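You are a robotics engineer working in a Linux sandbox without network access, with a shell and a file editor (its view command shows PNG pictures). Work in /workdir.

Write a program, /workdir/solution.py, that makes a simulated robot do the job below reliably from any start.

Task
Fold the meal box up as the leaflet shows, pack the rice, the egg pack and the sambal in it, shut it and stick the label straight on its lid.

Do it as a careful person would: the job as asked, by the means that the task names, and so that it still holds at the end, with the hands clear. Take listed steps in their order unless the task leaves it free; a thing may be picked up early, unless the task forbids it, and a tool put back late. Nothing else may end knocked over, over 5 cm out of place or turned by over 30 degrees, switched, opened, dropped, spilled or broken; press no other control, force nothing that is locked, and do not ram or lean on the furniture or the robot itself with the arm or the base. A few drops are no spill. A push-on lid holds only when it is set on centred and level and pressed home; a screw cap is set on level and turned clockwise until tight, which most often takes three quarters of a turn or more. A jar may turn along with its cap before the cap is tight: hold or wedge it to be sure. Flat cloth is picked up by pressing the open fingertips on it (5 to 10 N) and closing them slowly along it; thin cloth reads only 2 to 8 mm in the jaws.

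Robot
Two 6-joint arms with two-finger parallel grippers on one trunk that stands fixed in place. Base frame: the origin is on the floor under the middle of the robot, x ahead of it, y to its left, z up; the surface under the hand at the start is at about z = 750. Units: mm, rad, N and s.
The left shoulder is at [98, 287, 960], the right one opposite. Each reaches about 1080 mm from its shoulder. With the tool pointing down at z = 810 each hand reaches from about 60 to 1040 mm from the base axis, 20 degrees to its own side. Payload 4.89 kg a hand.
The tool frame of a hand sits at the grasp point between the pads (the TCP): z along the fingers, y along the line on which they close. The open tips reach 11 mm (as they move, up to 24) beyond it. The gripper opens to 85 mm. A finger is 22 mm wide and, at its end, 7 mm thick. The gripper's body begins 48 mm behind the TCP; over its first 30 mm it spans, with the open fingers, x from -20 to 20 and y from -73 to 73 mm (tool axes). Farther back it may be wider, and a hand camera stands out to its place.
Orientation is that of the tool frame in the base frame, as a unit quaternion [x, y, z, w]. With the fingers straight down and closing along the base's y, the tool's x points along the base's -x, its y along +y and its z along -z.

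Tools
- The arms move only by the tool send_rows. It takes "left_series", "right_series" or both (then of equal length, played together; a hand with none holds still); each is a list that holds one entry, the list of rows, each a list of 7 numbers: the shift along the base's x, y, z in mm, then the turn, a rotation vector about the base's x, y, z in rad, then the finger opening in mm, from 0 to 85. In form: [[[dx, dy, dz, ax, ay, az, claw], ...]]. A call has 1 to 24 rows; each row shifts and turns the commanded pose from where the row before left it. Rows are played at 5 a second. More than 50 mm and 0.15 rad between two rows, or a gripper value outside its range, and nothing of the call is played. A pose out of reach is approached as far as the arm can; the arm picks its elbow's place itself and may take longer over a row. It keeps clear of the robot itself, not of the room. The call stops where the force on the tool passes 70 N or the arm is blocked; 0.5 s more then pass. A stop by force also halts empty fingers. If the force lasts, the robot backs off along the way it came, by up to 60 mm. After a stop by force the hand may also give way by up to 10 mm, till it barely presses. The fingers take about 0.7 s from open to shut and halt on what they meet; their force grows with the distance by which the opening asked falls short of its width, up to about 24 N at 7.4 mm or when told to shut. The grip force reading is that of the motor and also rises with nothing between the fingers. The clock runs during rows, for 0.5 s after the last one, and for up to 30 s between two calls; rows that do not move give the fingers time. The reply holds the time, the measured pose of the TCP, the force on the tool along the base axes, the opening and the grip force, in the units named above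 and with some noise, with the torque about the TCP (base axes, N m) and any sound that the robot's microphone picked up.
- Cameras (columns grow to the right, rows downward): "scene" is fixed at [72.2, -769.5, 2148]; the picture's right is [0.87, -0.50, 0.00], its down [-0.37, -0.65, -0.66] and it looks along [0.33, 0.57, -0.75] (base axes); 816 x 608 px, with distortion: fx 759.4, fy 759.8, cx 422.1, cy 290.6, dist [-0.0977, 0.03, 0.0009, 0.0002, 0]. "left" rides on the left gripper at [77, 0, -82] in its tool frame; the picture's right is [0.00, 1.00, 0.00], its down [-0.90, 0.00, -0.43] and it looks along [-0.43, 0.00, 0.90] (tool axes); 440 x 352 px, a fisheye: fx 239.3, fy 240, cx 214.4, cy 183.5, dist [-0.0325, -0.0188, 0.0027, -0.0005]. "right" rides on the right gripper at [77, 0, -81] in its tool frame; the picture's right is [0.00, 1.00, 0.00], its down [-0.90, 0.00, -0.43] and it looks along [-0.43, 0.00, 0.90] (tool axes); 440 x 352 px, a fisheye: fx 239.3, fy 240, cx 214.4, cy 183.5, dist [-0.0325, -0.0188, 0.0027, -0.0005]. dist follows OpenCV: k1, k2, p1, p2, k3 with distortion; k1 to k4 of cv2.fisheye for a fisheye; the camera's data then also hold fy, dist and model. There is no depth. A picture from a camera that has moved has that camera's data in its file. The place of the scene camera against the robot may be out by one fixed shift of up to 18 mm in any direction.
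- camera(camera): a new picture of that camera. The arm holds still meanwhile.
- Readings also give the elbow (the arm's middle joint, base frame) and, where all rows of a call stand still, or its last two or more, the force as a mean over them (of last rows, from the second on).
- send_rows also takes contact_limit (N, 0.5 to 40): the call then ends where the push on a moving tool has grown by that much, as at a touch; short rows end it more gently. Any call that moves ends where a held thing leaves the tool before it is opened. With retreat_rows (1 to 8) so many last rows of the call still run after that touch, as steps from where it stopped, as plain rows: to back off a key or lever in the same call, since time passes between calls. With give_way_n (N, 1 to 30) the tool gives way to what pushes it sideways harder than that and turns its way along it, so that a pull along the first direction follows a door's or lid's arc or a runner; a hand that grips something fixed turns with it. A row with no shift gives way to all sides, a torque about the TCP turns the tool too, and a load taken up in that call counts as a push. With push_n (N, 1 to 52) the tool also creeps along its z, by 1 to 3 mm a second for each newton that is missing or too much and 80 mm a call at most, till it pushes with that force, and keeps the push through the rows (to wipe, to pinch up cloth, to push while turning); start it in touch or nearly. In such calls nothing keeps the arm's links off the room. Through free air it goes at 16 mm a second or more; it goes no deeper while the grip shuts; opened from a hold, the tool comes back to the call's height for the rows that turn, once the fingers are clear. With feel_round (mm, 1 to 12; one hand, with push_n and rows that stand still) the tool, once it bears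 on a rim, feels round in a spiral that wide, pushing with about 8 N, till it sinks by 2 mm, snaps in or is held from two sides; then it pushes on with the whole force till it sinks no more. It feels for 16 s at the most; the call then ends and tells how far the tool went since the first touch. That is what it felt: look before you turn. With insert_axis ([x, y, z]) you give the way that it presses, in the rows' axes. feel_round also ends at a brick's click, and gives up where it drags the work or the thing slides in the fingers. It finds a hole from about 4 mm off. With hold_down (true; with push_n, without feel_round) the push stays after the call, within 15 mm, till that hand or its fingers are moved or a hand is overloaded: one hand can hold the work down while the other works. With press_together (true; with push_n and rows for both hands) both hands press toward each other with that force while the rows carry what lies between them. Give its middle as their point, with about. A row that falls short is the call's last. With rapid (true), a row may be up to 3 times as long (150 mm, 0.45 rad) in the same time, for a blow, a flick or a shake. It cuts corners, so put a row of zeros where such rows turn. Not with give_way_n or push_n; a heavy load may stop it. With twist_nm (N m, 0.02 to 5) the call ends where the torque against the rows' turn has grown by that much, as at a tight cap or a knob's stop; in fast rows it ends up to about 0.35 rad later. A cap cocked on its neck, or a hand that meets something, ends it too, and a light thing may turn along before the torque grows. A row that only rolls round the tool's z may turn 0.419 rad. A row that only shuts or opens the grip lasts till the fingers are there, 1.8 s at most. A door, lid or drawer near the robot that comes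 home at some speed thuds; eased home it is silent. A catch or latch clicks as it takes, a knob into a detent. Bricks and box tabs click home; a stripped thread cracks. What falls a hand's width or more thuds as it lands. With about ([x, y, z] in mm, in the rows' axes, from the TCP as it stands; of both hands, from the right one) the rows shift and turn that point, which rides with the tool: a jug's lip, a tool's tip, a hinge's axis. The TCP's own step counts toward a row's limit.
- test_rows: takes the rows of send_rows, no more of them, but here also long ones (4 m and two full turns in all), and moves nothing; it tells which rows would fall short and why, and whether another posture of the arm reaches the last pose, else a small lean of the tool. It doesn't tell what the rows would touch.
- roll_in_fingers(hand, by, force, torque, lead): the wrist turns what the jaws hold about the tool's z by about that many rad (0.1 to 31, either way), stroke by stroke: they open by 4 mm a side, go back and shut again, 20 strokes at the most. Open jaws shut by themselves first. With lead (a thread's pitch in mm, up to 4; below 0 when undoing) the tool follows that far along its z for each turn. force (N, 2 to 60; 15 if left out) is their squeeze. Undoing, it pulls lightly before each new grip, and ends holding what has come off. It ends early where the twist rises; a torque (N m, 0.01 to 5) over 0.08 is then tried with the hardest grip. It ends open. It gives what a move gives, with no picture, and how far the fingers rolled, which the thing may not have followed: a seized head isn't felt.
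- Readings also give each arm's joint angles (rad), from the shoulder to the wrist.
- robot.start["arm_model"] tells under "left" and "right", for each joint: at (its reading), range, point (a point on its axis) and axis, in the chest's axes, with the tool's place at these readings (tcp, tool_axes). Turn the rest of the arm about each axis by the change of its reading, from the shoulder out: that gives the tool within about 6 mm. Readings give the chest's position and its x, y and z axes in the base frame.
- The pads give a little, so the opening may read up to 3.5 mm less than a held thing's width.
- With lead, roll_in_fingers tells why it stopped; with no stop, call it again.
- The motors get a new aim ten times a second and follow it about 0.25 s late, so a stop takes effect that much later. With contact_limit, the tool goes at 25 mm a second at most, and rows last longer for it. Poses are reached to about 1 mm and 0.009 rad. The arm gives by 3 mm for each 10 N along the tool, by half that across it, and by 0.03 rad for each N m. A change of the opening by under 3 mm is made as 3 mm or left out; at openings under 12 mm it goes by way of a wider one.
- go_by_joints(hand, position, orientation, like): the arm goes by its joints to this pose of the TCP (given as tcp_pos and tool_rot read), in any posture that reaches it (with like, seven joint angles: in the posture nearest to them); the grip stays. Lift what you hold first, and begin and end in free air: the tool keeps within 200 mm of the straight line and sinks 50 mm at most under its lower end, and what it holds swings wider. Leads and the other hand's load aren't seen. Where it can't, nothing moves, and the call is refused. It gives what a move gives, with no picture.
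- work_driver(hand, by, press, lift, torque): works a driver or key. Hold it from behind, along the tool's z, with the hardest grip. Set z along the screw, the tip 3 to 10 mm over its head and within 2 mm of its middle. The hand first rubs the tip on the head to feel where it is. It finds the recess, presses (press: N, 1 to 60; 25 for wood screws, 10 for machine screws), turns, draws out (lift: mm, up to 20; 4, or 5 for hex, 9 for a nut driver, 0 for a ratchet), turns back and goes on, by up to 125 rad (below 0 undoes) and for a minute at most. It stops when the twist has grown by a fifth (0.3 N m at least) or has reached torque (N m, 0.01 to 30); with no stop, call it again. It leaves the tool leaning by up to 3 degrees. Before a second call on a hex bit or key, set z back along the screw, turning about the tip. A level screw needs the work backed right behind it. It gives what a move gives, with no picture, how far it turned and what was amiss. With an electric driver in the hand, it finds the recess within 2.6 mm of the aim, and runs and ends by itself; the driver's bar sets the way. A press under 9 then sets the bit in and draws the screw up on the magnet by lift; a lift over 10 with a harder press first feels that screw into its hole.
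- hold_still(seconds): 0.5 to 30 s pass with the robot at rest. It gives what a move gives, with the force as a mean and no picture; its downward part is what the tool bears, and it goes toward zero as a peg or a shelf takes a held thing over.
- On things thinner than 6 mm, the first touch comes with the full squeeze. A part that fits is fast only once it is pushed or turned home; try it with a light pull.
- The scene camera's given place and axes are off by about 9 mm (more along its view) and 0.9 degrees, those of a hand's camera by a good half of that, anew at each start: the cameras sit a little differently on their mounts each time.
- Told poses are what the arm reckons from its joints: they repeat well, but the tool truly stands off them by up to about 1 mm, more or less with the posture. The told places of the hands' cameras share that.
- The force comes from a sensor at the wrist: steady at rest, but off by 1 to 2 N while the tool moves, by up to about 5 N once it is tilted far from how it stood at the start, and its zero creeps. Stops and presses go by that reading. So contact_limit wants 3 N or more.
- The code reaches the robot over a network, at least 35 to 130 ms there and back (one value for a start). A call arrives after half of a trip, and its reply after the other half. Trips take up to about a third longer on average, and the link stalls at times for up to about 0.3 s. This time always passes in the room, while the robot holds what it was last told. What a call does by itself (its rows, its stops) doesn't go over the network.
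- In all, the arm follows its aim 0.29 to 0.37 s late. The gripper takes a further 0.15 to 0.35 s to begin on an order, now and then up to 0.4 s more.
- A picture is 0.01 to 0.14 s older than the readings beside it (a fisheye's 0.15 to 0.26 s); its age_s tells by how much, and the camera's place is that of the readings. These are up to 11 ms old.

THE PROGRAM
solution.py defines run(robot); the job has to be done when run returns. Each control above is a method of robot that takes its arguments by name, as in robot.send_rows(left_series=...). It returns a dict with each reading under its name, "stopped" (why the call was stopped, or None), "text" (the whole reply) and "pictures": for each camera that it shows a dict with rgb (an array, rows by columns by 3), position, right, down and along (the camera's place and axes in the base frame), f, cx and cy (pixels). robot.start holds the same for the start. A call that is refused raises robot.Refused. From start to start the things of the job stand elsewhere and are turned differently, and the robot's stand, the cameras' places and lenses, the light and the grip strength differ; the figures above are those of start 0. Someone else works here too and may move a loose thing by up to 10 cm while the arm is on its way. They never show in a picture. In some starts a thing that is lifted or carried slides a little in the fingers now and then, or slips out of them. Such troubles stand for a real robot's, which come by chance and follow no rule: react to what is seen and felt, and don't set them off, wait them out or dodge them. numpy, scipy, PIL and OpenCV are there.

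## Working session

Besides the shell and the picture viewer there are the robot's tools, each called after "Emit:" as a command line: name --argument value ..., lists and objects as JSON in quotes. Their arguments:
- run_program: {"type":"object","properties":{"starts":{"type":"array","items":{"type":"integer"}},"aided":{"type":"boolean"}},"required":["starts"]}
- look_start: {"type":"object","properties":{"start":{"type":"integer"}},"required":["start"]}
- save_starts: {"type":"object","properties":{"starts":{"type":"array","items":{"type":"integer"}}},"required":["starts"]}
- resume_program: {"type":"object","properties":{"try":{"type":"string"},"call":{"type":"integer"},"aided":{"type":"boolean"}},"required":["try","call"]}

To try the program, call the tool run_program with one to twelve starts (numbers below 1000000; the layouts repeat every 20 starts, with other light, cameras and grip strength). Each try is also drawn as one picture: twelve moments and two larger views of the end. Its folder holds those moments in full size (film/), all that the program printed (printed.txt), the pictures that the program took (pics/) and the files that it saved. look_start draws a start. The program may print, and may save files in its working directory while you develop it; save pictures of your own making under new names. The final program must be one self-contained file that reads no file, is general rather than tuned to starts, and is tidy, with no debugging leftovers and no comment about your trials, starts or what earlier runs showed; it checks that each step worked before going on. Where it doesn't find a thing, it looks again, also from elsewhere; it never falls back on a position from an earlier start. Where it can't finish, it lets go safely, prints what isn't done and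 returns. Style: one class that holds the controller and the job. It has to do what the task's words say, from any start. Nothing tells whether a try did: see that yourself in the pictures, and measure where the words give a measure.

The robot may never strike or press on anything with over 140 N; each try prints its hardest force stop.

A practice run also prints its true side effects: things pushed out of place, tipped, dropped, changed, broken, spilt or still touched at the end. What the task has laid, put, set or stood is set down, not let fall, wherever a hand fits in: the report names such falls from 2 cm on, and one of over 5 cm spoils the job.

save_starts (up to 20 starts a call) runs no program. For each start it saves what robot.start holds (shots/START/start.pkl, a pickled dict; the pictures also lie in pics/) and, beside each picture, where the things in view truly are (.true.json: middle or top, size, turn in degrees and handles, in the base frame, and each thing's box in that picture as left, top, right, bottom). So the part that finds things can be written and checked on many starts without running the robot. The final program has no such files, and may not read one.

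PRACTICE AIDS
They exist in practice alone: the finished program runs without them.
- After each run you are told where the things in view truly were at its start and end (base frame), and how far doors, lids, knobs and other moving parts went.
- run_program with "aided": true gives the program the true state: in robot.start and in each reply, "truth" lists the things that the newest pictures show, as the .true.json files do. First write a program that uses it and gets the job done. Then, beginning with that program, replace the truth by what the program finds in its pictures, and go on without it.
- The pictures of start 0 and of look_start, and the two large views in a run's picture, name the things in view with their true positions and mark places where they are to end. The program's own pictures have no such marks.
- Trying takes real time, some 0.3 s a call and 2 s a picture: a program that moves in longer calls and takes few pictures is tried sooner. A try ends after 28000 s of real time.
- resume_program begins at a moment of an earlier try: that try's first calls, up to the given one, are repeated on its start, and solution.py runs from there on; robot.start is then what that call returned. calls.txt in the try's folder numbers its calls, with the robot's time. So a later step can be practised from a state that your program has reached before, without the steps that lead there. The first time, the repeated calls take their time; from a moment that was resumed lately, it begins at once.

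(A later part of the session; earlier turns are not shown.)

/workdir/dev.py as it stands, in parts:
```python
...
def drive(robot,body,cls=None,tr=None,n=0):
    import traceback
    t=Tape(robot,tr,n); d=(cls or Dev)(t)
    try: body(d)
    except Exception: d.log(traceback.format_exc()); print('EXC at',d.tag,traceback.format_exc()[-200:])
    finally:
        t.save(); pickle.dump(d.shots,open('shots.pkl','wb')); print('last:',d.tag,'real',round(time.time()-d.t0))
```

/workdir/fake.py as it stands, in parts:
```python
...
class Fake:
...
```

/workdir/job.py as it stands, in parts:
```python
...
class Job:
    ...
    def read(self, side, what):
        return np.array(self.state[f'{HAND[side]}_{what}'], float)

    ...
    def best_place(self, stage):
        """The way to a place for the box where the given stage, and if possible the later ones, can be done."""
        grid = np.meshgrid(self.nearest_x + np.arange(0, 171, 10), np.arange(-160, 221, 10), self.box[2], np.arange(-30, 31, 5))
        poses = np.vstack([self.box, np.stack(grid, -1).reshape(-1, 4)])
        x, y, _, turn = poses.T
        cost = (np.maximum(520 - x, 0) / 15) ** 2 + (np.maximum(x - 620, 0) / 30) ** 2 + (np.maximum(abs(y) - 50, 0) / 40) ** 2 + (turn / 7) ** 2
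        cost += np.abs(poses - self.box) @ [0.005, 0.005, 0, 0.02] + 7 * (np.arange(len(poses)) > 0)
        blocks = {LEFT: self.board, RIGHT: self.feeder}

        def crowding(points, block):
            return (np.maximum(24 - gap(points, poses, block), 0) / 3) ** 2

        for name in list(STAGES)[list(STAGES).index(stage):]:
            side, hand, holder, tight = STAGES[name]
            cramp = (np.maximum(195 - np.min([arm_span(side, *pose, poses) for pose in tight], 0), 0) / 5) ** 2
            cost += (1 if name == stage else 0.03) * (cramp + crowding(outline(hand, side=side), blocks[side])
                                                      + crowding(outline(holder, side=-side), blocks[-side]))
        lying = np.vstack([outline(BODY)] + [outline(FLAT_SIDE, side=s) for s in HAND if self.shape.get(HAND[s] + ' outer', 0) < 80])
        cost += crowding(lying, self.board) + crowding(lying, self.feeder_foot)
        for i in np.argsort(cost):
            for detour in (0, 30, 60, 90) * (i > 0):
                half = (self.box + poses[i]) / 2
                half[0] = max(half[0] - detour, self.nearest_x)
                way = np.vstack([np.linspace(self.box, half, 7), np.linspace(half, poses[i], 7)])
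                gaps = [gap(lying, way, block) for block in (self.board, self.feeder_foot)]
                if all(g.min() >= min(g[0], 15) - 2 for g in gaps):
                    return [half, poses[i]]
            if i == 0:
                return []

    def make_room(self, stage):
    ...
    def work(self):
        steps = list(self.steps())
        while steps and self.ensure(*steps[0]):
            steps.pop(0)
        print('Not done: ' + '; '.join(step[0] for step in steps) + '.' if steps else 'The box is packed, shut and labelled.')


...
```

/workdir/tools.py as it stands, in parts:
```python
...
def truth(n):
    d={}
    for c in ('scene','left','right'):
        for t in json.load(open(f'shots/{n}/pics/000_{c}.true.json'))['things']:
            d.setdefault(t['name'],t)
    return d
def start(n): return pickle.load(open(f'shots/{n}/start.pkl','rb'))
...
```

```bash
cd /workdir; cut -c1-230 runs/054_start1/log.txt | head -150
```

```text
base held #32 t=36.2 |l [-21. 0.1 7.7] F[-5.4 -1.2 31.4] w32 |r [243.4 -123.9 110.4] F[-0. -0.3 0.3] w0 | 
     >> ["stopped in row 8 (right hand): the force on the tool changed by as much as was asked; the commanded pose now lies on the row's line, as far along as the tool got"]
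landed #37 t=42.4 |r [243.7 -124.1 -0.1] F[-0. -0.4 3.9] w0 | 
edge #38 t=45.0 |r [238. -121.1 0. ] F[7.4 -3. 3.1] w0 | 
back lift #39 t=49.6 |r [172.8 -121.4 133.4] F[4.4 -0.8 2.9] w0 | Rwing=11 B=40 lid=14
back lifted #40 t=52.4 |r [244.5 -125.2 1.9] F[0.2 0.1 0.3] w0 | Rwing=1 B=10 lid=-1
edge again #41 t=55.0 |r [238.4 -122.5 2.2] F[4.3 -0.3 0.8] w0 | 
back lift 2 #42 t=59.7 |r [76.5 -122.6 151. ] F[1.8 -0.4 -0.1] w0 | Rwing=9 B=82 lid=8
back lifted 2 #43 t=62.1 |r [220.1 -122.8 56.7] F[0.2 -0.1 0.3] w0 | Rwing=1 B=32 lid=0
side held #46 t=69.6 |l [0.7 227.9 1.5] F[-4.4 -1.5 27.7] w83 |r [236.4 -114.1 37.6] F[0.5 0. 0.5] w0 | box[-1.2 0.7 1. ] yaw-0 tilt0
back held #51 t=81.7 |r [-5.3 14.4 35. ] F[-0. -4.5 11.8] w0 | B=154 lid=4 Lbe=-49 Rbe=-49 box[-1.2 0.7 0. ] yaw-0 tilt0
back done #55 t=90.3 |l [-10.2 239.1 230.5] F[-0.2 -1.1 -0.5] w85 |r [-10.3 -239.2 229. ] F[-0.5 -0. 0. ] w85 | Rbe=-21 Lbe=-21 box[-1.2 0.7 0. ] yaw-0 tilt0
tuck held #63 t=97.5 |r [78.6 0. 214.2] F[-0.1 -0. 0.5] w3 | lid=1 B=84
slid #66 t=104.8 |r [-9.6 -239.7 229.3] F[-0.6 -0.2 -0.2] w85 | tuck=1 box[-4. -0.8 0. ] yaw0 tilt0
base held #73 t=110.8 |l [-21.6 -0.1 7.7] F[-5.3 -2.1 30.8] w32 |r [-147.3 -120. 109.8] F[-0.3 0.1 0.3] w0 | B=83
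     >> ["stopped in row 8 (right hand): the force on the tool changed by as much as was asked; the commanded pose now lies on the row's line, as far along as the tool got"]
landed #78 t=116.8 |r [-147.1 -22. -0.1] F[-1.3 -1.2 4.8] w0 | 
edge #79 t=119.4 |r [-138.9 -22.1 0. ] F[-9.9 1. 3.3] w0 | 
front lift #80 t=123.3 |l [-20.2 0.1 7.8] F[-3.4 -2.2 32.2] w31 |r [-113.5 -22.4 54.2] F[-8.5 -1.8 4.2] w0 | F=48
front lifted #81 t=124.5 |r [-144.9 -22.1 41.3] F[0. 0.1 0.4] w0 | F=20
side held #84 t=131.4 |l [1.4 227.7 1. ] F[-3.1 -0.9 27.4] w84 |r [-147.8 50. 7.8] F[-0.4 0.1 0.7] w0 | 
front held #88 t=140.2 |r [-17.3 51. 28.6] F[-4. -1.3 15.3] w0 | F=149 Lfe=-30 box[3.1 0.4 0. ] yaw1 tilt0
front done #92 t=148.8 |l [-9.6 240. 230.3] F[-0.1 -0.4 -0.5] w84 |r [-9.9 -238.8 229.5] F[-0.7 0.2 0.2] w85 | Rfe=-12 Lfe=-12 box[3.1 0.4 0. ] yaw1 tilt0
side held #96 t=154.3 |l [1.6 227.8 0.9] F[-3. -0.2 28.5] w84 | F=85
at ear #102 t=159.6 |r [98.2 -138.3 11.3] F[-1.2 -0.5 -0.6] w0 | 
ear held #104 t=167.4 |r [34.7 -65.6 20.3] F[-2.4 -1.2 -0.2] w0 | Rbe=151 B=78
ear done #105 t=170.0 |r [12.5 -160.3 116.1] F[-1.6 -0.6 -0.9] w0 | Rbe=87
at ear #109 t=173.2 |r [-99.1 -138.5 10.6] F[-1.3 0.1 0.6] w0 | 
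ear held #111 t=180.3 |r [-34.3 -66.6 20.7] F[-0.5 -0.8 0.3] w0 | Rfe=152 F=77 B=77 box[2.2 -0.1 1. ] yaw0 tilt0
ear done #112 t=182.8 |r [-44.8 -162.6 116.4] F[-1.2 -0.1 -0.8] w0 | Rfe=87 box[2.2 -0.1 1. ] yaw0 tilt0
tuck held #122 t=195.8 |l [-10.3 239.6 229.6] F[0.2 -0.1 -0.3] w84 |r [76.6 -0.6 214.4] F[-0.2 0. 0.8] w3 | B=84 box[-1.3 0.5 1. ] yaw0 tilt0
slid #125 t=202.2 |r [-11.8 -239.8 229.7] F[-1. 0.1 0. ] w85 | box[-3.3 1.4 0. ] yaw-0 tilt0
side held #129 t=207.4 |r [-1.4 -227.5 0.7] F[-3.4 -1.4 27.4] w84 | 
at ear #135 t=212.4 |l [98.8 138.9 11.2] F[-0.9 -2.1 -1.1] w0 | 
ear held #137 t=219.3 |l [34.4 66.7 20.9] F[-1.7 -1.6 -0.8] w0 | Lbe=149 B=77
ear done #138 t=222.9 |l [13.2 160.8 116.6] F[-0.8 -2.4 -1.8] w0 | Lbe=85
at ear #142 t=226.0 |l [-98. 138.4 10.9] F[-1.1 -1.3 0.4] w0 | 
ear held #144 t=233.0 |l [-34. 67.5 19.7] F[0.8 -0.9 -0.3] w0 | Lfe=153 F=78 box[2. 0.3 1. ] yaw-1 tilt0
ear done #145 t=235.6 |l [-44.8 163.1 116. ] F[-1.1 -1.8 -1. ] w0 | Lfe=87 box[1. 0.2 1. ] yaw-1 tilt0
side held #151 t=247.0 |l [-10.8 239.6 229.3] F[-0.3 -0.7 -0.5] w85 |r [0.9 -228.4 1.2] F[-2.5 -1.4 27. ] w84 | 
front stood #155 t=252.3 |l [-73. -50.5 56.8] F[-0.9 0.1 0.2] w0 | F=88
back stood #157 t=259.1 |l [68.4 119.4 153.8] F[0.5 -0.4 -0.3] w0 | 
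stood #158 t=260.8 |l [122.4 209.5 145.2] F[0.1 -0.8 -0.4] w0 | 
held #167 t=271.7 |l [-1.3 260.9 129.6] F[0.4 0.5 0.4] w0 |r [-2.7 -27.6 4.2] F[-5. -4.1 27.6] w0 | F=86 B=87
     >> ["stopped in row 7 (left hand): the force on the tool changed by as much as was asked; the commanded pose now lies on the row's line, as far along as the tool got"]
landed #172 t=277.3 |l [-1.1 260.4 -0.1] F[1.5 1.3 2.7] w0 | 
edge #173 t=279.9 |l [-0.9 254.4 0. ] F[1.5 10.9 2.1] w0 | 
side lift #174 t=283.6 |l [-0.5 217.4 63.7] F[1.3 5.3 5.1] w0 | Lin=50 Ltop=12
side lifted #175 t=284.8 |l [-1. 257.7 52.1] F[0.3 0.3 0.1] w0 | Lin=20 Ltop=-1
rolled over #179 t=290.2 |l [0.2 153.8 19.5] F[0.5 0.9 1.8] w50 | Lin=137 Ltop=8 Lout=7
raised #180 t=295.2 |l [0.6 76. 45.7] F[1.2 3.5 2.5] w47 | Lin=124 Ltop=7 Lout=90 Lfe=90 Lbe=90 B=86
holder gone #182 t=298.2 |l [0.3 75.4 44.8] F[-0.3 0.7 1.1] w47 |r [-33.4 -177.7 155.4] F[-0.4 0.1 0.2] w0 | Lin=126 Lout=89 box[-0.6 -2.2 1. ] yaw-0 tilt0
down #183 t=302.4 |l [1.1 95.6 13.1] F[-0.9 2.7 6.1] w9 | Lout=90 Lin=120 Ltop=60
     >> ['heard: click, click']
pressed #184 t=305.2 |l [1.3 95. 8. ] F[-4.5 2.8 43.8] w10 | Lin=88 Ltop=92 F=88 B=88 box[-1. -0.2 1. ] yaw-0 tilt1
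opened #185 t=307.1 |l [-0. 94.8 14.4] F[-0.3 0.6 0. ] w50 | 
rolled #186 t=310.4 |l [-10.2 240. 230.5] F[0.3 -0.8 -0.7] w85 |r [-10.7 -240.1 229.6] F[-0.6 0.2 0. ] w85 | 
held #193 t=317.6 |l [-2.8 28.6 4.1] F[-6.2 1.5 27.8] w0 |r [-0.9 -261.3 129.7] F[-0.1 -0.2 0.4] w0 | 
     >> ["stopped in row 8 (right hand): the force on the tool changed by as much as was asked; the commanded pose now lies on the row's line, as far along as the tool got"]
landed #198 t=324.3 |r [-0.1 -260.9 0. ] F[0.9 -0.1 2.8] w0 | 
edge #199 t=326.9 |r [-0.7 -253.4 0. ] F[1.1 -11.6 3.6] w0 | 
side lift #200 t=330.6 |r [-0.7 -217. 63.4] F[-0.7 -5. 6.2] w0 | Rin=50 Rtop=11
side lifted #201 t=331.8 |r [-0.2 -257.1 51.8] F[-0.2 0.1 0.1] w0 | Rin=20 Rtop=-1
rolled over #205 t=337.2 |r [-0.3 -153.2 19.9] F[-0.9 -2. -0.1] w50 | Rin=137 Rtop=8 Rout=7
raised #206 t=342.4 |l [-3. 28.5 4.1] F[-4.5 1.4 27.1] w0 |r [-0. -75.5 46.1] F[-0.1 -0.3 2.2] w49 | Rin=124 Rtop=6 Rout=90 Rfe=90 Rbe=90
holder gone #208 t=345.3 |l [-34.4 177.7 154.5] F[-0.1 -0.2 -0.2] w0 | 
down #209 t=349.2 |r [0.4 -93.5 14.5] F[1. 0.9 8.1] w9 | Rin=120 Rtop=60
     >> ['heard: click, click']
pressed #210 t=351.9 |r [0.6 -93.8 7.9] F[-6.2 -3.1 42.8] w9 | Rin=88 Rtop=92 F=89 B=89 Ltop=91 box[0.8 1.2 1. ] yaw-0 tilt1
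opened #211 t=353.8 |r [-0.4 -94.8 15.4] F[-0.7 0.1 0.7] w50 | 
rolled #212 t=357.2 |l [-9.9 239.6 229.7] F[-0. -0.8 -1. ] w85 |r [-10. -239.7 230.4] F[-0.4 -0.4 -0.1] w85 | 
at rice #221 t=361.9 |l [0.2 369.2 18.7] F[-0.4 -1.2 0.2] w68 | lid=0
gripped #222 t=364.4 |l [0.4 367.3 12.3] F[-0.2 -1.1 0.1] w48 | 
placed #226 t=371.1 |l [14.6 53.2 17.3] F[0.2 1.4 0.3] w48 | rice[14.6 50.7 23. ] y-0 t22
packed #228 t=375.5 |l [-40.7 0.4 190.6] F[0.4 0.4 -0.3] w85 | rice[14.2 52.7 13. ] y1 t0
at egg pack #238 t=383.7 |l [85.5 378.7 18.8] F[-0.3 -0.7 0.3] w66 | 
gripped #239 t=386.2 |l [85.7 376.7 12.6] F[-0.2 -0.4 0.4] w48 | 
placed #243 t=393.1 |l [20. -50.4 16.9] F[-0.9 -0.8 -0.3] w48 | egg [20.5 -48. 22. ] y-0 t22
packed #245 t=397.5 |l [-39.7 0.9 189.9] F[0. 0.3 -0.4] w85 | egg [20.9 -49.9 13. ] y-0 t0
at sambal #255 t=405.5 |l [165.4 384.9 18. ] F[0.3 0.4 0.5] w65 | 
gripped #256 t=408.0 |l [165.5 384.9 12.1] F[0.1 0.5 0.7] w47 | samb[165.8 383.7 18. ] y-84 t0
placed #260 t=414.8 |l [-28.7 -9.5 8.4] F[-0.1 0.4 0.4] w47 | egg [21.3 -51.9 13. ] y2 t0 samb[-27.7 -9.5 14. ] y-1 t0
packed #262 t=419.2 |l [-39.2 0.9 189.9] F[-0.2 0.4 -0.1] w85 | rice[14.8 54.8 13. ] y-1 t0 samb[-27.7 -9.5 12. ] y-1 t0
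tuck held #272 t=431.8 |l [-9.5 241.2 230.3] F[-0.6 -0.3 -0.1] w85 |r [64.6 0.9 220. ] F[0.5 -0.7 5.9] w3 | tuck=-0 lid=-1
wing #276 t=439.5 |l [32.8 58.1 134.7] F[-2.2 -0.6 -1.7] w0 |r [65.1 0.7 220. ] F[0.7 -1.2 9. ] w3 | Lwing=151 lid=-2 box[-2. -0.4 1. ] yaw1 tilt0 rice[12.8 54.5 13. ] y-0 t0 egg [21.5 -52.9 14. ] y3 t0 samb[-28.5 -10.6 13. ] y-0 
wing done #279 t=448.6 |l [-9.8 241.4 229.7] F[-0.2 -0.5 -0.1] w85 | Lwing=86 box[-2. -0.4 0. ] yaw-0 tilt0 egg [21.5 -52.9 13. ] y3 t0
tuck held #290 t=463.4 |l [64.8 2.2 218.7] F[0.3 0.9 9. ] w3 |r [-9.9 -240.1 226.8] F[-0.2 -0.4 -0.1] w85 | lid=-1 samb[-26.5 -10.3 12. ] y-0 t0
wing #294 t=471.2 |r [31.8 -56.6 131.4] F[-2. -2. -1.] w0 | Rwing=149 egg [23.4 -52.5 14. ] y3 t0 samb[-26.5 -10.3 13. ] y-0 t0
wing done #297 t=480.3 |r [-10.2 -240.8 226.3] F[-0.4 -0.2 -0.5] w85 | Rwing=85 Rtop=91 egg [23.4 -52.5 13. ] y3 t0 samb[-26.5 -10.3 12. ] y-0 t0
tuck #300 t=483.3 |l [46.1 1.9 197.3] F[-2.2 1.1 12.2] w3 | tuck=81 lid=2 box[5.3 -1. 3. ] yaw-0 tilt2 rice[21.1 54. 15. ] y-1 t2 egg [27.6 -52.7 15. ] y2 t2 samb[-21.4 -10.3 16. ] y-0 t2
tuck done #304 t=491.9 |l [9. 2.8 245.1] F[-1.6 0.1 0.6] w40 | tuck=45 lid=-0 box[5.3 -1. 0. ] yaw-0 tilt0 rice[20.1 53.8 13. ] y-1 t0 egg [27.6 -52.7 13. ] y2 t0 samb[-21.4 -10.3 12. ] y-0 t0
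wall held #308 t=498.8 |l [56.4 14.4 249.3] F[0.1 0.6 0.2] w50 |r [0.7 -104.4 72.4] F[-0.4 -3.4 18. ] w38 | 
lid #311 t=501.1 |l [24.4 14.1 191.1] F[0.4 -0. 4.2] w50 |r [1. -104.3 72.4] F[-1.2 -5.6 19.7] w38 | tuck=79 lid=11 B=90
lid #312 t=502.5 |l [32.7 14.1 162.7] F[-0.5 1.7 4.6] w43 | tuck=118 lid=8
lid #313 t=505.3 |l [-29.3 13.7 93.8] F[-2.9 -0.1 5.1] w45 |r [0. -103.5 72.4] F[-2.8 -2.3 19.7] w38 | tuck=122 Rtop=94 Rwing=89 lid=63 Rin=86 Lwing=89 box[-4.3 1.2 0. ] yaw2 tilt0 rice[8.3 56.6 13. ] y1 t0 egg [19.9 -50.1 13. ] y
     >> ['stopped in row 5 (left hand): the held thing left the tool; the commanded pose is now the measured one']
lid #315 t=508.0 |l [-55.5 14.9 76.6] F[0.6 0.7 2.7] w41 | lid=88 tuck=91 box[-4.3 1.2 0. ] yaw2 tilt0 egg [19.7 -49.1 13. ] y4 t0
lid pressed #316 t=510.7 |l [-54. 14.6 71.3] F[1.2 1.1 9.9] w42 | lid=91 tuck=88 box[-4.3 1.2 0. ] yaw2 tilt0
lid shut #319 t=515.9 |l [-9.2 240.8 229.8] F[-0.6 -0.6 0.1] w85 |r [-10.5 -240.2 229.9] F[-0.4 -0.1 -0.1] w85 | box[-4.3 1.2 0. ] yaw2 tilt0
scooped #331 t=526.7 |l [3.4 239.3 229.5] F[-0.3 -0.8 0.2] w85 |r [150.2 -334.5 88.9] F[-1.1 -0.3 -0.2] w30 | labe[147.4 -291.5 82. ] y-50 t0
pinched #332 t=528.7 | labe[147. -288.6 88. ] y-50 t0
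turned #333 t=531.1 |r [157.5 -328.6 92. ] F[0.8 -0.6 -1.8] w0 | labe[146.3 -284.6 90. ] y-50 t0
peel #334 t=533.6 |r [160.2 -326.2 107.4] F[0.5 -0.3 0.3] w0 | labe[149.1 -283.2 99. ] y-51 t20
peeled #335 t=535.4 |r [172.7 -315. 192.4] F[0.5 -0.1 0.4] w0 | labe[150.4 -291.1 159. ] y-50 t93
over lid #336 t=538.6 |l [10.3 40.7 189.5] F[-0.2 -0.3 0.6] w85 |r [-18.9 -55.7 146.8] F[-0.5 -0.1 0.6] w0 | labe[0.6 -23.2 119. ] y-86 t49
laid #339 t=544.0 |r [-29.7 -55.7 86.6] F[-0.5 0.5 0.7] w0 | Rtop=93 labe[4.6 -22.6 85. ] y-93 t2
out #345 t=552.5 |l [16.2 -20.7 77.7] F[-0.7 -0.3 7.4] w24 |r [-54.2 -56.1 97.1] F[-0.1 0.3 0.6] w8 | egg [22.4 -52.1 13. ] y2 t0 labe[1.6 -23. 74. ] y-93 t1
labelled #360 t=584.7 |l [-0.2 0.4 207.1] F[0.2 0.3 0.5] w85 |r [-10.2 -239.9 230.2] F[-0.8 -0.5 -0.1] w85 | samb[-26.7 -10.3 12. ] y0 t0 labe[1.6 -23. 74. ] y-93 t2
```

```bash
cd /workdir; python - <<'E'
s=open('job.py').read()
def rep(a,b,n=1):
    global s
    assert s.count(a)==n,(a,s.count(a)); s=s.replace(a,b)
rep("""        for i in np.argsort(cost):
            for detour in (0, 30, 60, 90) * (i > 0):
""","""        for i in np.argsort(cost):
            if i == 0:
                return []
            for detour in (0, 30, 60, 90):
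""")
rep("""                    return [half, poses[i]]
            if i == 0:
                return []
""","""                    return [half, poses[i]]
""")
open('job.py','w').write(s)
E
time OMP_NUM_THREADS=1 python t2.py 2>&1 | grep -v "^The "
```

```text
0 t=562 calls=274 turns=0 [[510, 30, -15]]
    
1 t=572 calls=281 turns=0 [[490, 30, 5], [490, -90, -10]]
    
2 t=572 calls=281 turns=0 [[511, 60, 0], [501, -60, -5]]
    
3 t=593 calls=294 turns=1 [[617, -60, -25], [617, -10, -10], [617, -10, 0]]
    held>r:feeder 8; landed>r:feeder 8; back lift>r:feeder 8; edge again>r:feeder 8; done lift the back wall>l:board -15; back held>l:board -2; side lift>l:board 8
4 t=570 calls=281 turns=0 [[514, 40, 10], [514, -20, 0]]
    
5 t=571 calls=281 turns=0 [[560, 30, 10], [560, -30, 0]]
    
6 t=573 calls=281 turns=0 [[567, 20, 10], [567, 90, 0]]
    side lift>r:feeder 2; Flabel>r:elbow -2.74; Flabel>r:limit2 0.12; scooped>r:elbow -2.68
7 t=585 calls=288 turns=0 [[511, -70, 10], [511, -90, -10], [521, -30, 0]]
    side lift>l:board 8
8 t=572 calls=281 turns=0 [[500, 60, 10], [490, -60, -10]]
    
9 t=582 calls=288 turns=0 [[536, -10, 25], [536, -150, -10], [536, -90, 0]]
    
10 t=571 calls=281 turns=0 [[523, -10, -25], [513, -20, -5]]
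    done lift the back wall>l:board -10; back held>l:board -2; side lift>l:board 8
11 t=581 calls=286 turns=2 [[610, -10, 0]]
    side lift>r:feeder 2
12 t=570 calls=281 turns=0 [[520, 10, -15], [520, -10, 0]]
    ear held>r:elbow -2.67; side lift>l:board 8
13 t=595 calls=295 turns=0 [[489, 140, 5], [509, 0, -15], [509, 50, 0], [509, 50, -5]]
    
14 t=565 calls=274 turns=0 [[541, 20, 0]]
    
15 t=571 calls=281 turns=0 [[521, 30, 5], [521, 0, 0]]
    
16 t=583 calls=288 turns=0 [[727, -70, -15], [677, -100, -25], [587, -60, -10]]
    done lift the back wall>l:board -4; back held>l:board -1; done fold the right ears>r:limit2 0.11; done fold the right ears>r:sing 0.07; front stood>l:reach -162; front stood>l:limit2 0; front stood>l:sing 0.02; back stood>l:limit2 0; back stood>l:sing 0.02; back stood>l:reach -222
17 t=581 calls=288 turns=0 [[524, 40, 0], [534, 30, 0], [524, 30, 0]]
    
18 t=582 calls=288 turns=0 [[576, 0, 15], [576, -20, 20], [576, 0, -5]]
    done lift the back wall>l:board -1; back held>l:board 4
19 t=585 calls=288 turns=0 [[499, -20, 10], [499, -40, 15], [519, -20, -10]]
    
real	2m19.768s
user	4m26.953s
sys	0m3.647s
```

```bash
cd /workdir; grep -n "def fold_back" -A42 job_055.py; grep -n "def best_place" -A45 job_055.py; grep -n "def hold_flat_side" -A10 job_055.py; python - <<'E'
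import tools,numpy as np
for n in range(20):
    T=tools.truth(n); b=T['meal box']
    print(n,b['centre'][:2],b['yaw']+90,'| rice',T['rice']['centre'][:2],T['rice']['yaw'],'egg',T['egg pack']['centre'][:2],'sam',T['sambal']['centre'][:2],'| label',T['label']['centre'][:2],T['label']['yaw']+90)
E
```

```text
243:    def fold_back(self, side):
244-        normal = np.array([0.944, 0.33 * side, 0])
245-        edge = np.array([231.5, 120 * side, 0])
246-        r = tool(-70.7 * side)
247-
248-        def arc(first, angles):
249-            x0, z0 = chain([WALL, 98], [first, 0])
250-            points = [chain([WALL, 98], [a, min(0.7 * (a - first), 13)]) for a in angles]
251-            return [self.by(side, [x - x0, 0, z - z0]) for x, z in points]
252-
253-        start = edge + 13 * normal
254-        self.hold_base(-side, start, r)
255-        self.move({side: [self.at(start + [0, 0, 3], r)]}, rest=1)
256-        self.catch_edge(side, -normal, 9)
257-        way = arc(0, (1, 2.5, 5, 8, 12, 16, 20, 25, 30, 35, 40, 44))
258-        self.move({side: way}, step=15, rest=5)
259-        self.note('back lift')
260-        start = edge + 17 * normal + [0, 0, 3]
261-        r = tool(-70.7 * side, near=-10)
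262-        self.move({side: way[::-1][1:5] + [self.at(start + [8, 0, 60], r), self.at(start, r)]}, step=25)
263-        self.note('back lifted')
264-        self.push(side, -normal, 5, rows=9)
265-        self.note('edge again')
266-        way = arc(7, (9, 12, 16, 21, 27, 34, 42, 50, 58, 66, 74, 80))
267-        self.move({side: way}, step=20)
268-        self.note('back lift 2')
269-        self.move({side: way[::-1][1:9]}, step=30)
270-        self.shape['back'] = 22
271-        self.note('back lifted 2')
272-
273-        back = partial(self.behind_lid, side)
274-        self.let_go(-side)
275-        self.hold_flat_side(-side, [back(22, 176, 114, -6)])
276-        path = [(a, 176, 114, 3) for a in (28, 36, 45, 55, 65, 75, 85, 95, 105, 115)]
277-        path += [(122, 160, 80), (128, 125, 30), (134, 103, -15), (143, 103, -15), (151, 103, -15), (157, 103, -15)]
278-        self.move({side: [back(*p) for p in path]}, step=25)
279-        self.wait(4)
280-        self.note('back held')
281-        self.move({side: [back(*p) for p in path[::-1][3:11]]}, step=35)
282-        self.withdraw(side, [15, 70 * side, 0])
283-        self.let_go(-side)
284-        self.move({s: [self.by(s, [0, 0, 110]), self.overlook(s)] for s in HAND})
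285-        self.shape['back'] = 86
289:    def best_place(self, stage):
290-        """The way to a place for the box where the given stage, and if possible the later ones, can be done."""
291-        here = self.place()
292-        grid = np.stack(np.meshgrid(self.first_x + np.arange(-25, 146, 10), np.arange(-160, 221, 10), np.arange(-30, 31, 5)), -1)
293-        poses = np.vstack([here, grid.reshape(-1, 3)])
294-        x, y, turn = poses.T
295-        cost = (np.maximum(520 - x, 0) / 15) ** 2 + (np.maximum(x - 620, 0) / 30) ** 2 + (np.maximum(abs(y) - 50, 0) / 40) ** 2 + (turn / 7) ** 2
296-        cost += np.abs(poses - here) @ [0.005, 0.005, 0.02] + 7 * (np.arange(len(poses)) > 0)
297-        blocks = {LEFT: self.board, RIGHT: self.feeder}
298-
299-        def crowding(points, block):
300-            return (np.maximum(24 - gap(points, poses, block), 0) / 3) ** 2
301-
302-        for name in list(STAGES)[list(STAGES).index(stage):]:
303-            side, hand, holder, tight = STAGES[name]
304-            cramp = (np.maximum(195 - np.min([arm_span(side, *pose, poses) for pose in tight], 0), 0) / 5) ** 2
305-            cost += (1 if name == stage else 0.03) * (cramp + crowding(mirrored(hand, side), blocks[side]) + crowding(mirrored(holder, -side), blocks[-side]))
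306-        flat = {'right side': (RIGHT,), 'packing': ()}.get(stage, (LEFT, RIGHT))
307-        lying = np.vstack([outline(BODY)] + [mirrored(FLAT_SIDE, s) for s in flat])
308-        cost += crowding(lying, self.board) + crowding(lying, self.feeder_foot)
309-        for i in np.argsort(cost):
310-            if i == 0:
311-                return []
312-            for detour in (0, 30, 60, 90):
313-                half = (here + poses[i]) / 2
314-                half[0] = max(half[0] - detour, self.first_x - 25)
315-                way = np.vstack([np.linspace(here, half, 7), np.linspace(half, poses[i], 7)])
316-                gaps = [gap(lying, way, block) for block in (self.board, self.feeder_foot)]
317-                if all(g.min() >= min(g[0], 15) - 2 for g in gaps):
318-                    return [half, poses[i]]
319-
320-    def slide_box(self, places):
321-        """Slides the box over the table by its upright tuck flap."""
322-        if not places:
323-            return
324-        side = RIGHT
325-        r = tool(-90 * side, near=-4)
326-        self.move({side: [self.at([70, 190 * side, 290], r, 85)], -side: [self.overlook(-side)]})
327-        self.approach(lambda: {side: [self.at([84, 0, 290], r, 85)]})
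328-        self.move({side: [self.at([79, 0, 228], r, 85)]})
329-        self.move({side: [self.by(side, [0, 0, 0], 0)]}, rest=1)
330-        self.note('tuck held')
331-        way = []
332-        for x, y, turn in places:
333-            self.origin, self.axes = np.array([x, y, self.origin[2]]), rot('z', turn)
334-            way.append(self.at([79, 0, 228], r, 85)[:2] + (0,))
223:    def hold_flat_side(self, side, worker_way):
224-        r = tool(-90 * side, left=3 * side)
225-        self.move({side: [self.at([-25, 225 * side, 110], r, 80), self.at([0, 228 * side, 8], r, 80)], -side: worker_way})
226-        self.hold(side, 28)
227-        self.note('side held')
228-        self.locate()
229-
230-    def behind_lid(self, side, angle, radius=176, s=120, lead=0.0):
231-        lean = np.interp(angle, [30, 70], [10, 0])
232-        x, z = beside(angle, radius, radius * sin(angle) - np.interp(angle, [30, 90], [28, 22]) * (sin(angle) if angle > 90 else 1), lean)
233-        return self.at([HALF_U + x - lead, s * side, z], tool(-90 * side, left=side * np.interp(s, [114, 120], [0, 12]), near=-lean))
0 [505.0, 119.0] -2.0 | rice [712.0, 333.0] 15.0 egg [690.0, 415.0] sam [670.0, 493.0] | label [673.0, -202.0] -4.0
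1 [425.0, -20.0] -14.0 | rice [581.0, 323.0] -95.0 egg [666.0, 315.0] sam [745.0, 307.0] | label [609.0, -349.0] 31.0
2 [476.0, -19.0] -11.0 | rice [637.0, 352.0] -102.0 egg [720.0, 335.0] sam [799.0, 318.0] | label [625.0, -317.0] -20.0
3 [642.0, 77.0] -29.0 | rice [561.0, 445.0] -101.0 egg [645.0, 429.0] sam [723.0, 414.0] | label [739.0, -235.0] 15.0
4 [539.0, 93.0] 5.0 | rice [567.0, 423.0] -104.0 egg [650.0, 401.0] sam [727.0, 381.0] | label [629.0, -336.0] 33.0
5 [585.0, 34.0] 13.0 | rice [791.0, 365.0] 69.0 egg [712.0, 396.0] sam [637.0, 425.0] | label [692.0, -321.0] -14.0
6 [422.0, 36.0] 3.0 | rice [573.0, 299.0] -12.0 egg [590.0, 382.0] sam [607.0, 460.0] | label [501.0, -329.0] -2.0
7 [376.0, -76.0] 4.0 | rice [647.0, 336.0] 163.0 egg [622.0, 255.0] sam [598.0, 179.0] | label [530.0, -462.0] 11.0
8 [515.0, 74.0] 0.0 | rice [590.0, 389.0] -111.0 egg [669.0, 359.0] sam [744.0, 330.0] | label [596.0, -317.0] 22.0
9 [561.0, -30.0] 16.0 | rice [478.0, 290.0] -58.0 egg [550.0, 335.0] sam [618.0, 377.0] | label [641.0, -390.0] -13.0
10 [488.0, 66.0] -19.0 | rice [543.0, 419.0] -100.0 egg [626.0, 405.0] sam [705.0, 391.0] | label [631.0, -290.0] -6.0
11 [505.0, -77.0] -37.0 | rice [556.0, 254.0] 48.0 egg [492.0, 311.0] sam [432.0, 364.0] | label [624.0, -431.0] 6.0
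12 [535.0, 25.0] -10.0 | rice [653.0, 402.0] 75.0 egg [571.0, 424.0] sam [494.0, 445.0] | label [678.0, -277.0] -14.0
13 [404.0, 126.0] -7.0 | rice [576.0, 403.0] -91.0 egg [661.0, 401.0] sam [741.0, 399.0] | label [600.0, -230.0] -26.0
14 [546.0, -25.0] 27.0 | rice [682.0, 287.0] -7.0 egg [692.0, 371.0] sam [702.0, 450.0] | label [680.0, -339.0] 21.0
15 [546.0, 10.0] 8.0 | rice [755.0, 400.0] 80.0 egg [671.0, 415.0] sam [593.0, 429.0] | label [631.0, -329.0] 16.0
16 [612.0, -19.0] -31.0 | rice [686.0, 296.0] 105.0 egg [604.0, 273.0] sam [527.0, 252.0] | label [622.0, -443.0] -1.0
17 [429.0, 26.0] 5.0 | rice [709.0, 490.0] 129.0 egg [643.0, 437.0] sam [580.0, 387.0] | label [613.0, -328.0] -15.0
18 [601.0, -41.0] 1.0 | rice [749.0, 355.0] 111.0 egg [670.0, 325.0] sam [595.0, 296.0] | label [636.0, -407.0] 0.0
19 [464.0, -44.0] 36.0 | rice [730.0, 308.0] 96.0 egg [645.0, 298.0] sam [566.0, 289.0] | label [548.0, -435.0] 2.0
```

```bash
cd /workdir; sed -i "s/758,(t\['yaw'\]+90)%180\]/758,t['yaw']%180]/" t2.py; sed -i "s/y=t\['yaw'\]+90$/y=t['yaw']+90*('label' in name)/" dev.py; grep -n "y=t\['yaw'\]" dev.py; time OMP_NUM_THREADS=1 python t2.py 2>&1 | grep -v "^The " | grep -v "^ *$"
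```

```text
41:                q=s.label_pose(p) if 'label' in name else p; y=t['yaw']+90*('label' in name)
0 t=560 calls=274 turns=0 [[510, 20, -15]]
1 t=587 calls=288 turns=0 [[520, -20, -30], [510, -20, -5], [520, -40, -10]]
2 t=573 calls=281 turns=0 [[491, 40, -10], [521, 10, -5]]
    ear held>r:elbow -2.67
3 t=584 calls=287 turns=1 [[617, 60, -25], [617, 50, -10]]
    held>r:feeder 8; landed>r:feeder 8; back lift>r:feeder 8; edge again>r:feeder 8
4 t=561 calls=274 turns=0 [[544, 60, 0]]
    ear held>l:elbow -2.67; side lift>l:board 8
5 t=561 calls=274 turns=0 [[580, 50, 0]]
6 t=595 calls=295 turns=0 [[507, 20, 25], [497, -20, -30], [517, 10, 25], [567, 30, 15]]
    side lift>l:elbow -2.68; Flabel>r:elbow -2.74; Flabel>r:limit2 0.12; scooped>r:elbow -2.68
7 t=598 calls=295 turns=0 [[511, -70, 25], [501, -150, -25], [491, -70, 15], [501, -50, -10]]
8 t=582 calls=288 turns=0 [[500, 50, -10], [520, 20, -5], [510, 20, -5]]
9 t=572 calls=281 turns=0 [[616, -20, -5], [546, -20, 0]]
10 t=574 calls=281 turns=0 [[543, 70, 0], [523, 40, -5]]
11 t=614 calls=307 turns=2 [[480, -100, 15], [500, -90, 10], [510, -100, -5], [510, -110, 0]]
    held>r:elbow -2.67; ear held>r:elbow -2.69; out>r:elbow -2.67
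12 t=572 calls=281 turns=0 [[510, 70, -5], [540, 40, 0]]
13 t=586 calls=288 turns=0 [[489, 60, -25], [509, 50, -10], [519, 40, -5]]
    side lift>l:board 8
14 t=573 calls=281 turns=0 [[521, 10, 10], [521, -40, 0]]
15 t=563 calls=274 turns=0 [[531, 40, 0]]
    ear held>l:elbow -2.69
16 t=572 calls=281 turns=0 [[627, -60, -20], [617, -20, 0]]
    side lift>r:feeder 4
17 t=570 calls=281 turns=0 [[514, 30, 5], [514, 10, -5]]
18 t=583 calls=288 turns=0 [[676, -50, 15], [576, -60, -5], [596, -60, -10]]
19 t=588 calls=288 turns=0 [[609, -60, 10], [519, -70, -10], [519, -10, 0]]
    side lift>l:board 8; side lift>r:feeder 7
real	2m7.382s
user	4m7.716s
sys	0m3.366s
```

```bash
cd /workdir; GEO=2 OMP_NUM_THREADS=1 python t2.py 14 2>&1 | grep -v "^The " | tr ';' '\n' | awk '{k=$0; sub(/:[^:]*$/,"",k); v=$0; sub(/^.*:/,"",v); if(k!=p){printf "\n%s:",k; p=k}; printf " %s,",v}' | cut -c1-330
```

```text
14 t=573 calls=281 turns=0 [[521, 10, 10], [521, -40, 0]]: 14 t=573 calls=281 turns=0 [[521, 10, 10], [521, -40, 0]],
    done find the things>r: pad+/base -1.3,
 done find the things>r: pad-/base -1.3, pad+/table 1.3, pad-/table 1.3,
 held>l: pad+/table -4.5, pad-/table -4.5, back-/Lwing -1.3, back+/table 2.5, back-/table 2.5,
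 landed>l: pad+/table -1.5, pad-/table -1.5, pad-/Lwing -0.5, back-/Lwing 2.9,
 edge>l: back-/Lwing -1.3, pad-/Lwing -1, pad+/table 1.1, pad-/table 1.1,
 back lift>l: pad+/table 1.2, pad-/table 2.4,
 edge again>l: back-/Lwing -0.6, pad-/Lwing 2.6,
 done lift the back wall>r: pad+/Rin 1.6, pad-/Rin 1.6,
 held>l: coup-/Lwing 1.1, box/tuck 0.7, pad-/Lwing -1.3, pad+/Lwing -1.3, back+/Lwing -1.3, coup+/lid -1.1, drv+/lid -1.2,
 back held>l: coup+/lid -1, drv+/lid -1, back+/Lwing 2.2, back-/Lwing -1.2, pad-/Lwing 2.9,
 done fold the back wall>r: pad+/tuck -1.2, pad-/tuck -1.2, foll-/tuck 2.9,
 tuck held>r: back+/tuck -1.3, foll+/tuck 0.2, pad+/tuck -1.3, pad-/tuck -1.2, foll-/tuck 2.9,
 slid>l: pad+/base -1.3, pad-/base -1.3, pad+/table 1.3, pad-/table 1.3,
 held>r: pad+/table -4.5, pad-/table -4.5, back-/F -0.7, back+/table 2.5, back-/table 2.5,
 landed>r: pad+/table -1.5, pad-/table -1.5, pad-/F -0.5, back-/F 2.9,
 edge>r: back-/F -1.2, pad+/table 1.1, pad-/table 1.1, pad-/F -1.3,
 done lift the front wall>l: pad+/Lin 1.6, pad-/Lin 1.6,
 held>r: pad-/F -0.6, pad+/F -1, back+/F -1.3,
 front held>r: pad+/F -1, pad-/F 0.3, back-/F 0,
 done fold the front wall>l: pad+/Lin 1.6, pad-/Lin 1.6,
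 at ear>r: back+/Rbe -1.3, pad+/Rbe -1.3, pad-/Rbe -1.3, back-/Rbe -1.3, coup+/Rbe -1.3, foll+/Rbe -1.3, link+/Rbe -1.2,
 ear held>r: back+/Rbe -1.3, back-/Rbe -1.3, pad+/Rbe -1.3, pad-/Rbe -1.2, coup+/Rbe 1.8, foll+/Rbe 2.6,
 at ear>r: pad+/Rfe -1.3, back+/Rfe -1.3, pad-/Rfe -1.3, coup+/Rfe 0.9, foll+/Rfe -1.3, back-/Rfe -1.3, link+/Rfe -1.3, link-/Rfe -1.3, foll-/Rfe -1.3,
 ear held>r: back-/Rfe -1.3, pad+/Rfe -1.3, pad-/Rfe -1.3, back+/Rfe -1.3, foll+/Rfe -1.2, link+/Rfe -1.2, coup+/Rfe -1.2,
 slid>r: pad+/Rin 1.6, pad-/Rin 1.6,
 at ear>l: pad-/Lbe -1.3, back-/Lbe -1.3, pad+/Lbe -1.3, back+/Lbe -1.3, coup-/Lbe -1.3, foll-/Lbe -1.3, link-/Lbe -1.2,
 ear held>l: back+/Lbe -1.3, back-/Lbe -1.3, pad+/Lbe -1.3, pad-/Lbe -1.3, coup-/Lbe 1.1, foll-/Lbe 2,
 at ear>l: back-/Lfe -1.3, pad-/Lfe -1.3, pad+/Lfe -1.3, foll-/Lfe -1.2, coup-/Lfe 0.4, back+/Lfe -1.3, link-/Lfe -1.3, link+/Lfe -1.3, foll+/Lfe -1.3,
 ear held>l: back+/Lfe -1.3, back-/Lfe -1.3, link-/Lfe -1.3, pad-/Lfe -1.3, foll-/Lfe -1.2, pad+/Lfe -1.2, coup-/Lfe -0.7,
 done fold the left ears>r: pad+/Rin 1.6, pad-/Rin 1.6,
 held>l: back+/F -0.8, pad+/F -0.9, pad-/F -0.9,
 front stood>l: back+/F -1.3, pad+/F 1.1, pad-/Lwing -1.3, back-/Lwing -0.1, pad+/Lwing 0, back+/Lwing -1.3,
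 back stood>l: back+/Lwing -1.3, pad+/Lwing 0, back-/Lwing -1.3, pad-/Lwing -1.3,
 done stand the walls upr>r: pad-/base -1.2, pad+/base -1.3, pad-/table 0.8, pad+/table 1,
 held>l: back-/Lin -0.1,
 landed>l: pad-/Lin -0.5, back-/Lin 2.9,
 edge>l: pad-/Lin -1.1,
 side lift>l: pad+/table -1.6, back-/Lin -0.8, pad-/Lin -0.8, pad+/Lin -1.3, back+/Lin -1.3, coup+/Lin -0.8, foll+/Lin -0.9, back+/table -0.1, pad+/Ltop -0.7, pad+/Lout 0.9,
 rolled over>l: back-/Lin -1.2, pad-/Lin -1.3, pad-/Ltop -1.2, pad-/Lout -1.3, back-/Ltop 0.9, pad+/table 1.6, back-/Lout 2.8, pad+/Lout -1.2, pad+/Ltop -0.9, pad+/Lin -1.3, back+/Lout -1.2, back+/Ltop -1.1, back+/Lin -1.3, pad+/Lbe -0.4, pad+/Lfe -0.4, foll+/Lin -1.1, link+/Lin -1.3,
 raised>l: back+/Lin -1.3, foll+/Lin -1.3, link+/Lin -1.3, pad+/Lbe -1.2, pad+/Lfe -1.2, pad+/Lin 2.2, coup+/Lin -1.3, palm/Lin -1.3, link+/Lfe 0.9, link-/Lin -1.3, back+/Lout -1.1, pad+/Lout -1.1, link+/Lbe 2.8,
 down>l: back+/Lout -1.3, coup+/Lin -1.3, pad+/Lout -1.3, link+/Lin -1.2, link-/Lin -1.2, pad+/Lfe -1.2, palm/Lin -1.2, pad+/Lbe -1.1, link+/Lfe 0.8, pad+/base 2.4, pad-/base 2.4, link+/Lbe 2.6,
 done lock the left wall>l: pad+/base -1.2, pad-/base -1.3, pad+/table 0.8, pad-/table 1,
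 held>r: back+/Rin -0.1,
 landed>r: pad+/Rin -0.5, back+/Rin 2.9,
 edge>r: pad+/Rin -1.1,
 side lift>r: pad-/table -1.6, back+/Rin -0.8, pad+/Rin -0.8, pad-/Rin -1.3, back-/Rin -1.3, coup-/Rin -0.8, foll-/Rin -0.9, back-/table -0.1, pad-/Rtop -0.7, pad-/Rout 0.9,
 rolled over>r: back+/Rin -1.2, pad+/Rin -1.3, pad+/Rtop -1.2, pad+/Rout -1.3, back+/Rtop 0.9, pad-/table 1.6, back+/Rout 2.8, pad-/Rout -1.2, pad-/Rtop -0.9, pad-/Rin -1.3, back-/Rout -1.2, back-/Rtop -1.1, back-/Rin -1.3, box/Rwing -0.1, pad-/Rfe -0.4, pad-/Rbe -0.4, foll-/Rin -1.1, link-/Rin -1.3,
 raised>r: back-/Rin -1.3, foll-/Rin -1.3, link-/Rin -1.3, pad-/Rbe -1.2, pad-/Rfe -1.2, pad-/Rin 2.2, coup-/Rin -1.3, palm/Rin -1.3, link-/Rfe 0.8, link+/Rin -1.3, back-/Rout -1.1, pad-/Rout -1.1, link-/Rbe 2.6,
 down>r: back-/Rout -1.3, coup-/Rin -1.3, pad-/Rout -1.3, link+/Rin -1.2, link-/Rin -1.2, pad-/Rbe -1.2, pad-/Rfe -1.2, palm/Rin -1.2, link-/Rbe 0.8, link-/Rfe 0.8, pad+/base 2.4, pad-/base 2.4,
 placed>l: pad-/base 1.6, back+/Lin 2.3, pad+/base 1.6,
 done pack the sambal>r: pad+/tuck -1.3, back+/tuck 0.1, pad-/tuck 2.8, foll+/tuck 0.1,
 held>l: foll-/Lwing -1.3, link-/Lwing -1.2, foll+/Lwing 2.5,
 wing>l: pad+/Lwing -1.3, back+/Lwing -1.2, back-/Lwing -1.2, pad-/Lwing -1.3,
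 done fold the left wing>l: pad-/tuck -1.3, back-/tuck 0.1, pad+/tuck 2.8, foll-/tuck 0.1,
 held>r: pad+/Rwing -1.3, back+/Rwing -1.3, pad-/Rwing -1.3, back-/Rwing -1.3, foll+/Rwing -1.3, link+/Rwing -1.2, coup+/Rwing 1.1, foll-/Rwing 2.5,
 wing>r: pad-/Rwing -1.3, back+/Rwing -1.2, back-/Rwing -1.2, pad+/Rwing -1.3,
 held>l: pad-/tuck -1.3, back-/tuck -1.3, pad+/tuck -1.2, foll-/tuck -1.1, link-/tuck -0.8, foll+/tuck -1.1, link+/tuck -1, back+/tuck -1.3, coup+/tuck 0.4,
 tuck>l: back+/tuck -1.3, pad+/tuck -1.2, foll+/tuck -1.1, coup+/tuck 0.4, pad-/tuck -1.2, link+/tuck -1, foll-/tuck -1.1, link-/tuck -0.4, back-/tuck 0.9,
 tuck>r: pad-/Rwing 1.8, box/tuck 2.6,
 lid>l: back-/tuck -1.3, pad-/lid -0.5, back-/lid 0.2, pad-/tuck -1.3, pad+/lid -1.3, foll-/tuck -1.3, back+/lid -1.3, link-/tuck -0.9, coup-/tuck 0.6, pad+/tuck -0.8, foll+/lid -1.3, link+/lid -1.2, link+/tuck -0.3, coup+/lid -1.2,
 laid>l: pad+/lid -1.3, pad-/lid -1,
 out>l: pad+/lid -0.6, pad-/lid -0.6,
```

```bash
mkdir -p /tmp/w && cd /tmp/w && rm -f log.txt && cat > /tmp/w/q.py <<'E'
import sys,os; sys.path.insert(0,'/workdir'); os.chdir('/workdir')
from fake import *
from dev import *
f=Fake(0); os.chdir('/tmp/w')
class J: shape={}; origin=0; axes=0
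f.job=J
f.camera=lambda camera: dict(pictures={camera:f.start['pictures'][camera]},truth=f.start['truth'])
drive(f,lambda d:d.work())
E
time python q.py; cat log.txt | cut -c1-250 | head -30; cat /workdir/solution.py
```

```text
Trouble (lift the back wall): the back stands at 0 degrees
Trouble (lift the back wall): the back stands at 0 degrees
Trouble (lift the back wall): the back stands at 0 degrees
Trouble (lift the back wall): the back stands at 0 degrees
Not done: lift the back wall; fold the back wall; lift the front wall; fold the front wall; fold the right ears; fold the left ears; stand the walls upright; lock the left wall; lock the right wall; pack the rice; pack the egg pack; pack the sambal; fold the left wing; fold the right wing; fold the tuck flap; shut the lid; stick the label on.
last: end real 8
calibrated [0.95, 0.95, 0.94, 0.95, 0.94, 0.98, 0.92, 0.94] #24 t=29 |l [-18.9 239. 230.] F[0 0 0] w85 |r [-13.8 -241. 230.] F[0 0 0] w85 | box[-2.3 6.2 -0.2 0.]
surveyed #30 t=36 <rice err[-1.1 -5.2] 5.9> <egg err[-0.9 -7.] -1.8> <labe err[4.8 -4.4] 1.3> |l [-13.4 197. 318.9] F[0 0 0] w85 |r [6.2 -422.7 318.9] F[0 0 0] w85 | 
done find the things #33 t=39 L0.95/0e[-2.3 6.3 -0.2] | at[507.1 112.6 752.8 -1.8]
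held #38 t=45 L0.96/0e[-2.4 6.2 -0.2] |l [243.7 124.1 110.] F[0 0 0] w0 |r [-22. -0. 6.8] F[0 0 0] w30 | 
landed #43 t=50 L0.96/0e[-2.3 6.2 -0.2] |l [243.8 124.3 -1.5] F[0 0 0] w0 | 
edge #44 t=52 |l [237.4 122. -1.5] F[0 0 0] w0 | 
back lift #45 t=57 |l [173.3 122. 132.] F[0 0 0] w0 | 
edge again #47 t=62 |l [241.1 123.4 3.] F[0 0 0] w0 | 
back lift 2 #48 t=67 |l [80.1 123.4 153.3] F[0 0 0] w0 | 
aborted the back stands at 0 degrees #54 t=73 L1.00/0e[-2. 6.1 -0.1] GB=0/-0 |l [-9.8 239.9 230.] F[0 0 0] w85 |r [-9.6 -240.1 230.] F[0 0 0] w85 | 
held #59 t=79 L0.96/0e[-2.4 6.2 -0.2] |l [243.5 124.2 110.] F[0 0 0] w0 |r [-22. -0. 6.8] F[0 0 0] w30 | 
landed #64 t=84 L0.96/0e[-2.3 6.2 -0.2] |l [243.8 124.3 -1.5] F[0 0 0] w0 | 
edge #65 t=86 |l [237.4 122. -1.5] F[0 0 0] w0 | 
back lift #66 t=91 |l [173.3 122. 132.] F[0 0 0] w0 | 
edge again #68 t=96 |l [241.1 123.4 3.] F[0 0 0] w0 | 
back lift 2 #69 t=101 |l [80.1 123.4 153.3] F[0 0 0] w0 | 
aborted the back stands at 0 degrees #75 t=108 L1.00/0e[-2. 6.1 -0.1] GB=0/-0 |l [-9.8 239.9 230.] F[0 0 0] w85 |r [-9.6 -240.1 230.] F[0 0 0] w85 | 
held #80 t=113 L0.96/0e[-2.4 6.2 -0.2] |l [243.5 124.2 110.] F[0 0 0] w0 |r [-22. 0. 6.8] F[0 0 0] w30 | 
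landed #85 t=118 L0.96/0e[-2.3 6.2 -0.2] |l [243.8 124.3 -1.5] F[0 0 0] w0 | 
edge #86 t=121 |l [237.4 122. -1.5] F[0 0 0] w0 | 
back lift #87 t=125 |l [173.3 122. 132.] F[0 0 0] w0 | 
edge again #89 t=130 |l [241.1 123.4 3.] F[0 0 0] w0 | 
back lift 2 #90 t=135 |l [80.1 123.4 153.3] F[0 0 0] w0 | 
aborted the back stands at 0 degrees #96 t=142 L1.00/0e[-2. 6.1 -0.1] GB=0/-0 |l [-9.8 239.9 230.] F[0 0 0] w85 |r [-9.6 -240.1 230.] F[0 0 0] w85 | 
held #101 t=147 L0.96/0e[-2.4 6.2 -0.2] |l [243.5 124.2 110.] F[0 0 0] w0 |r [-22. -0. 6.8] F[0 0 0] w30 | 
landed #106 t=152 L0.96/0e[-2.3 6.2 -0.2] |l [243.8 124.3 -1.5] F[0 0 0] w0 | 
edge #107 t=155 |l [237.4 122. -1.5] F[0 0 0] w0 | 
back lift #108 t=159 |l [173.3 122. 132.] F[0 0 0] w0 | 
edge again #110 t=164 |l [241.1 123.4 3.] F[0 0 0] w0 | 
back lift 2 #111 t=169 |l [80.1 123.4 153.3] F[0 0 0] w0 | 
import sys
sys.path.insert(0,'/workdir')
from dev import *
def body(d):
    side=LEFT; d.grip[side]=8; d.pic('left'); d.true_box(); d.note('begin')
    for f in (45,52):
        d.push(side,[0,0,-1],f,rows=10); d.note(f'push {f}')
    for k in range(4):
        d.move({side:[d.by(side,[0,0,-1.5])]},rest=3); d.note('more')
    print(open('log.txt').read())
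class D(Dev):
    def things(s): pass
def run(robot): drive(robot,body,D)
real	0m8.184s
user	0m8.201s
sys	0m0.176s
```

```bash
cd /workdir; cat > solution.py <<'E'
import sys
sys.path.insert(0,'/workdir')
from dev import *
def run(robot): drive(robot,lambda d:d.work())
E
cp job.py job_056.py
```

```text
(no output)
```

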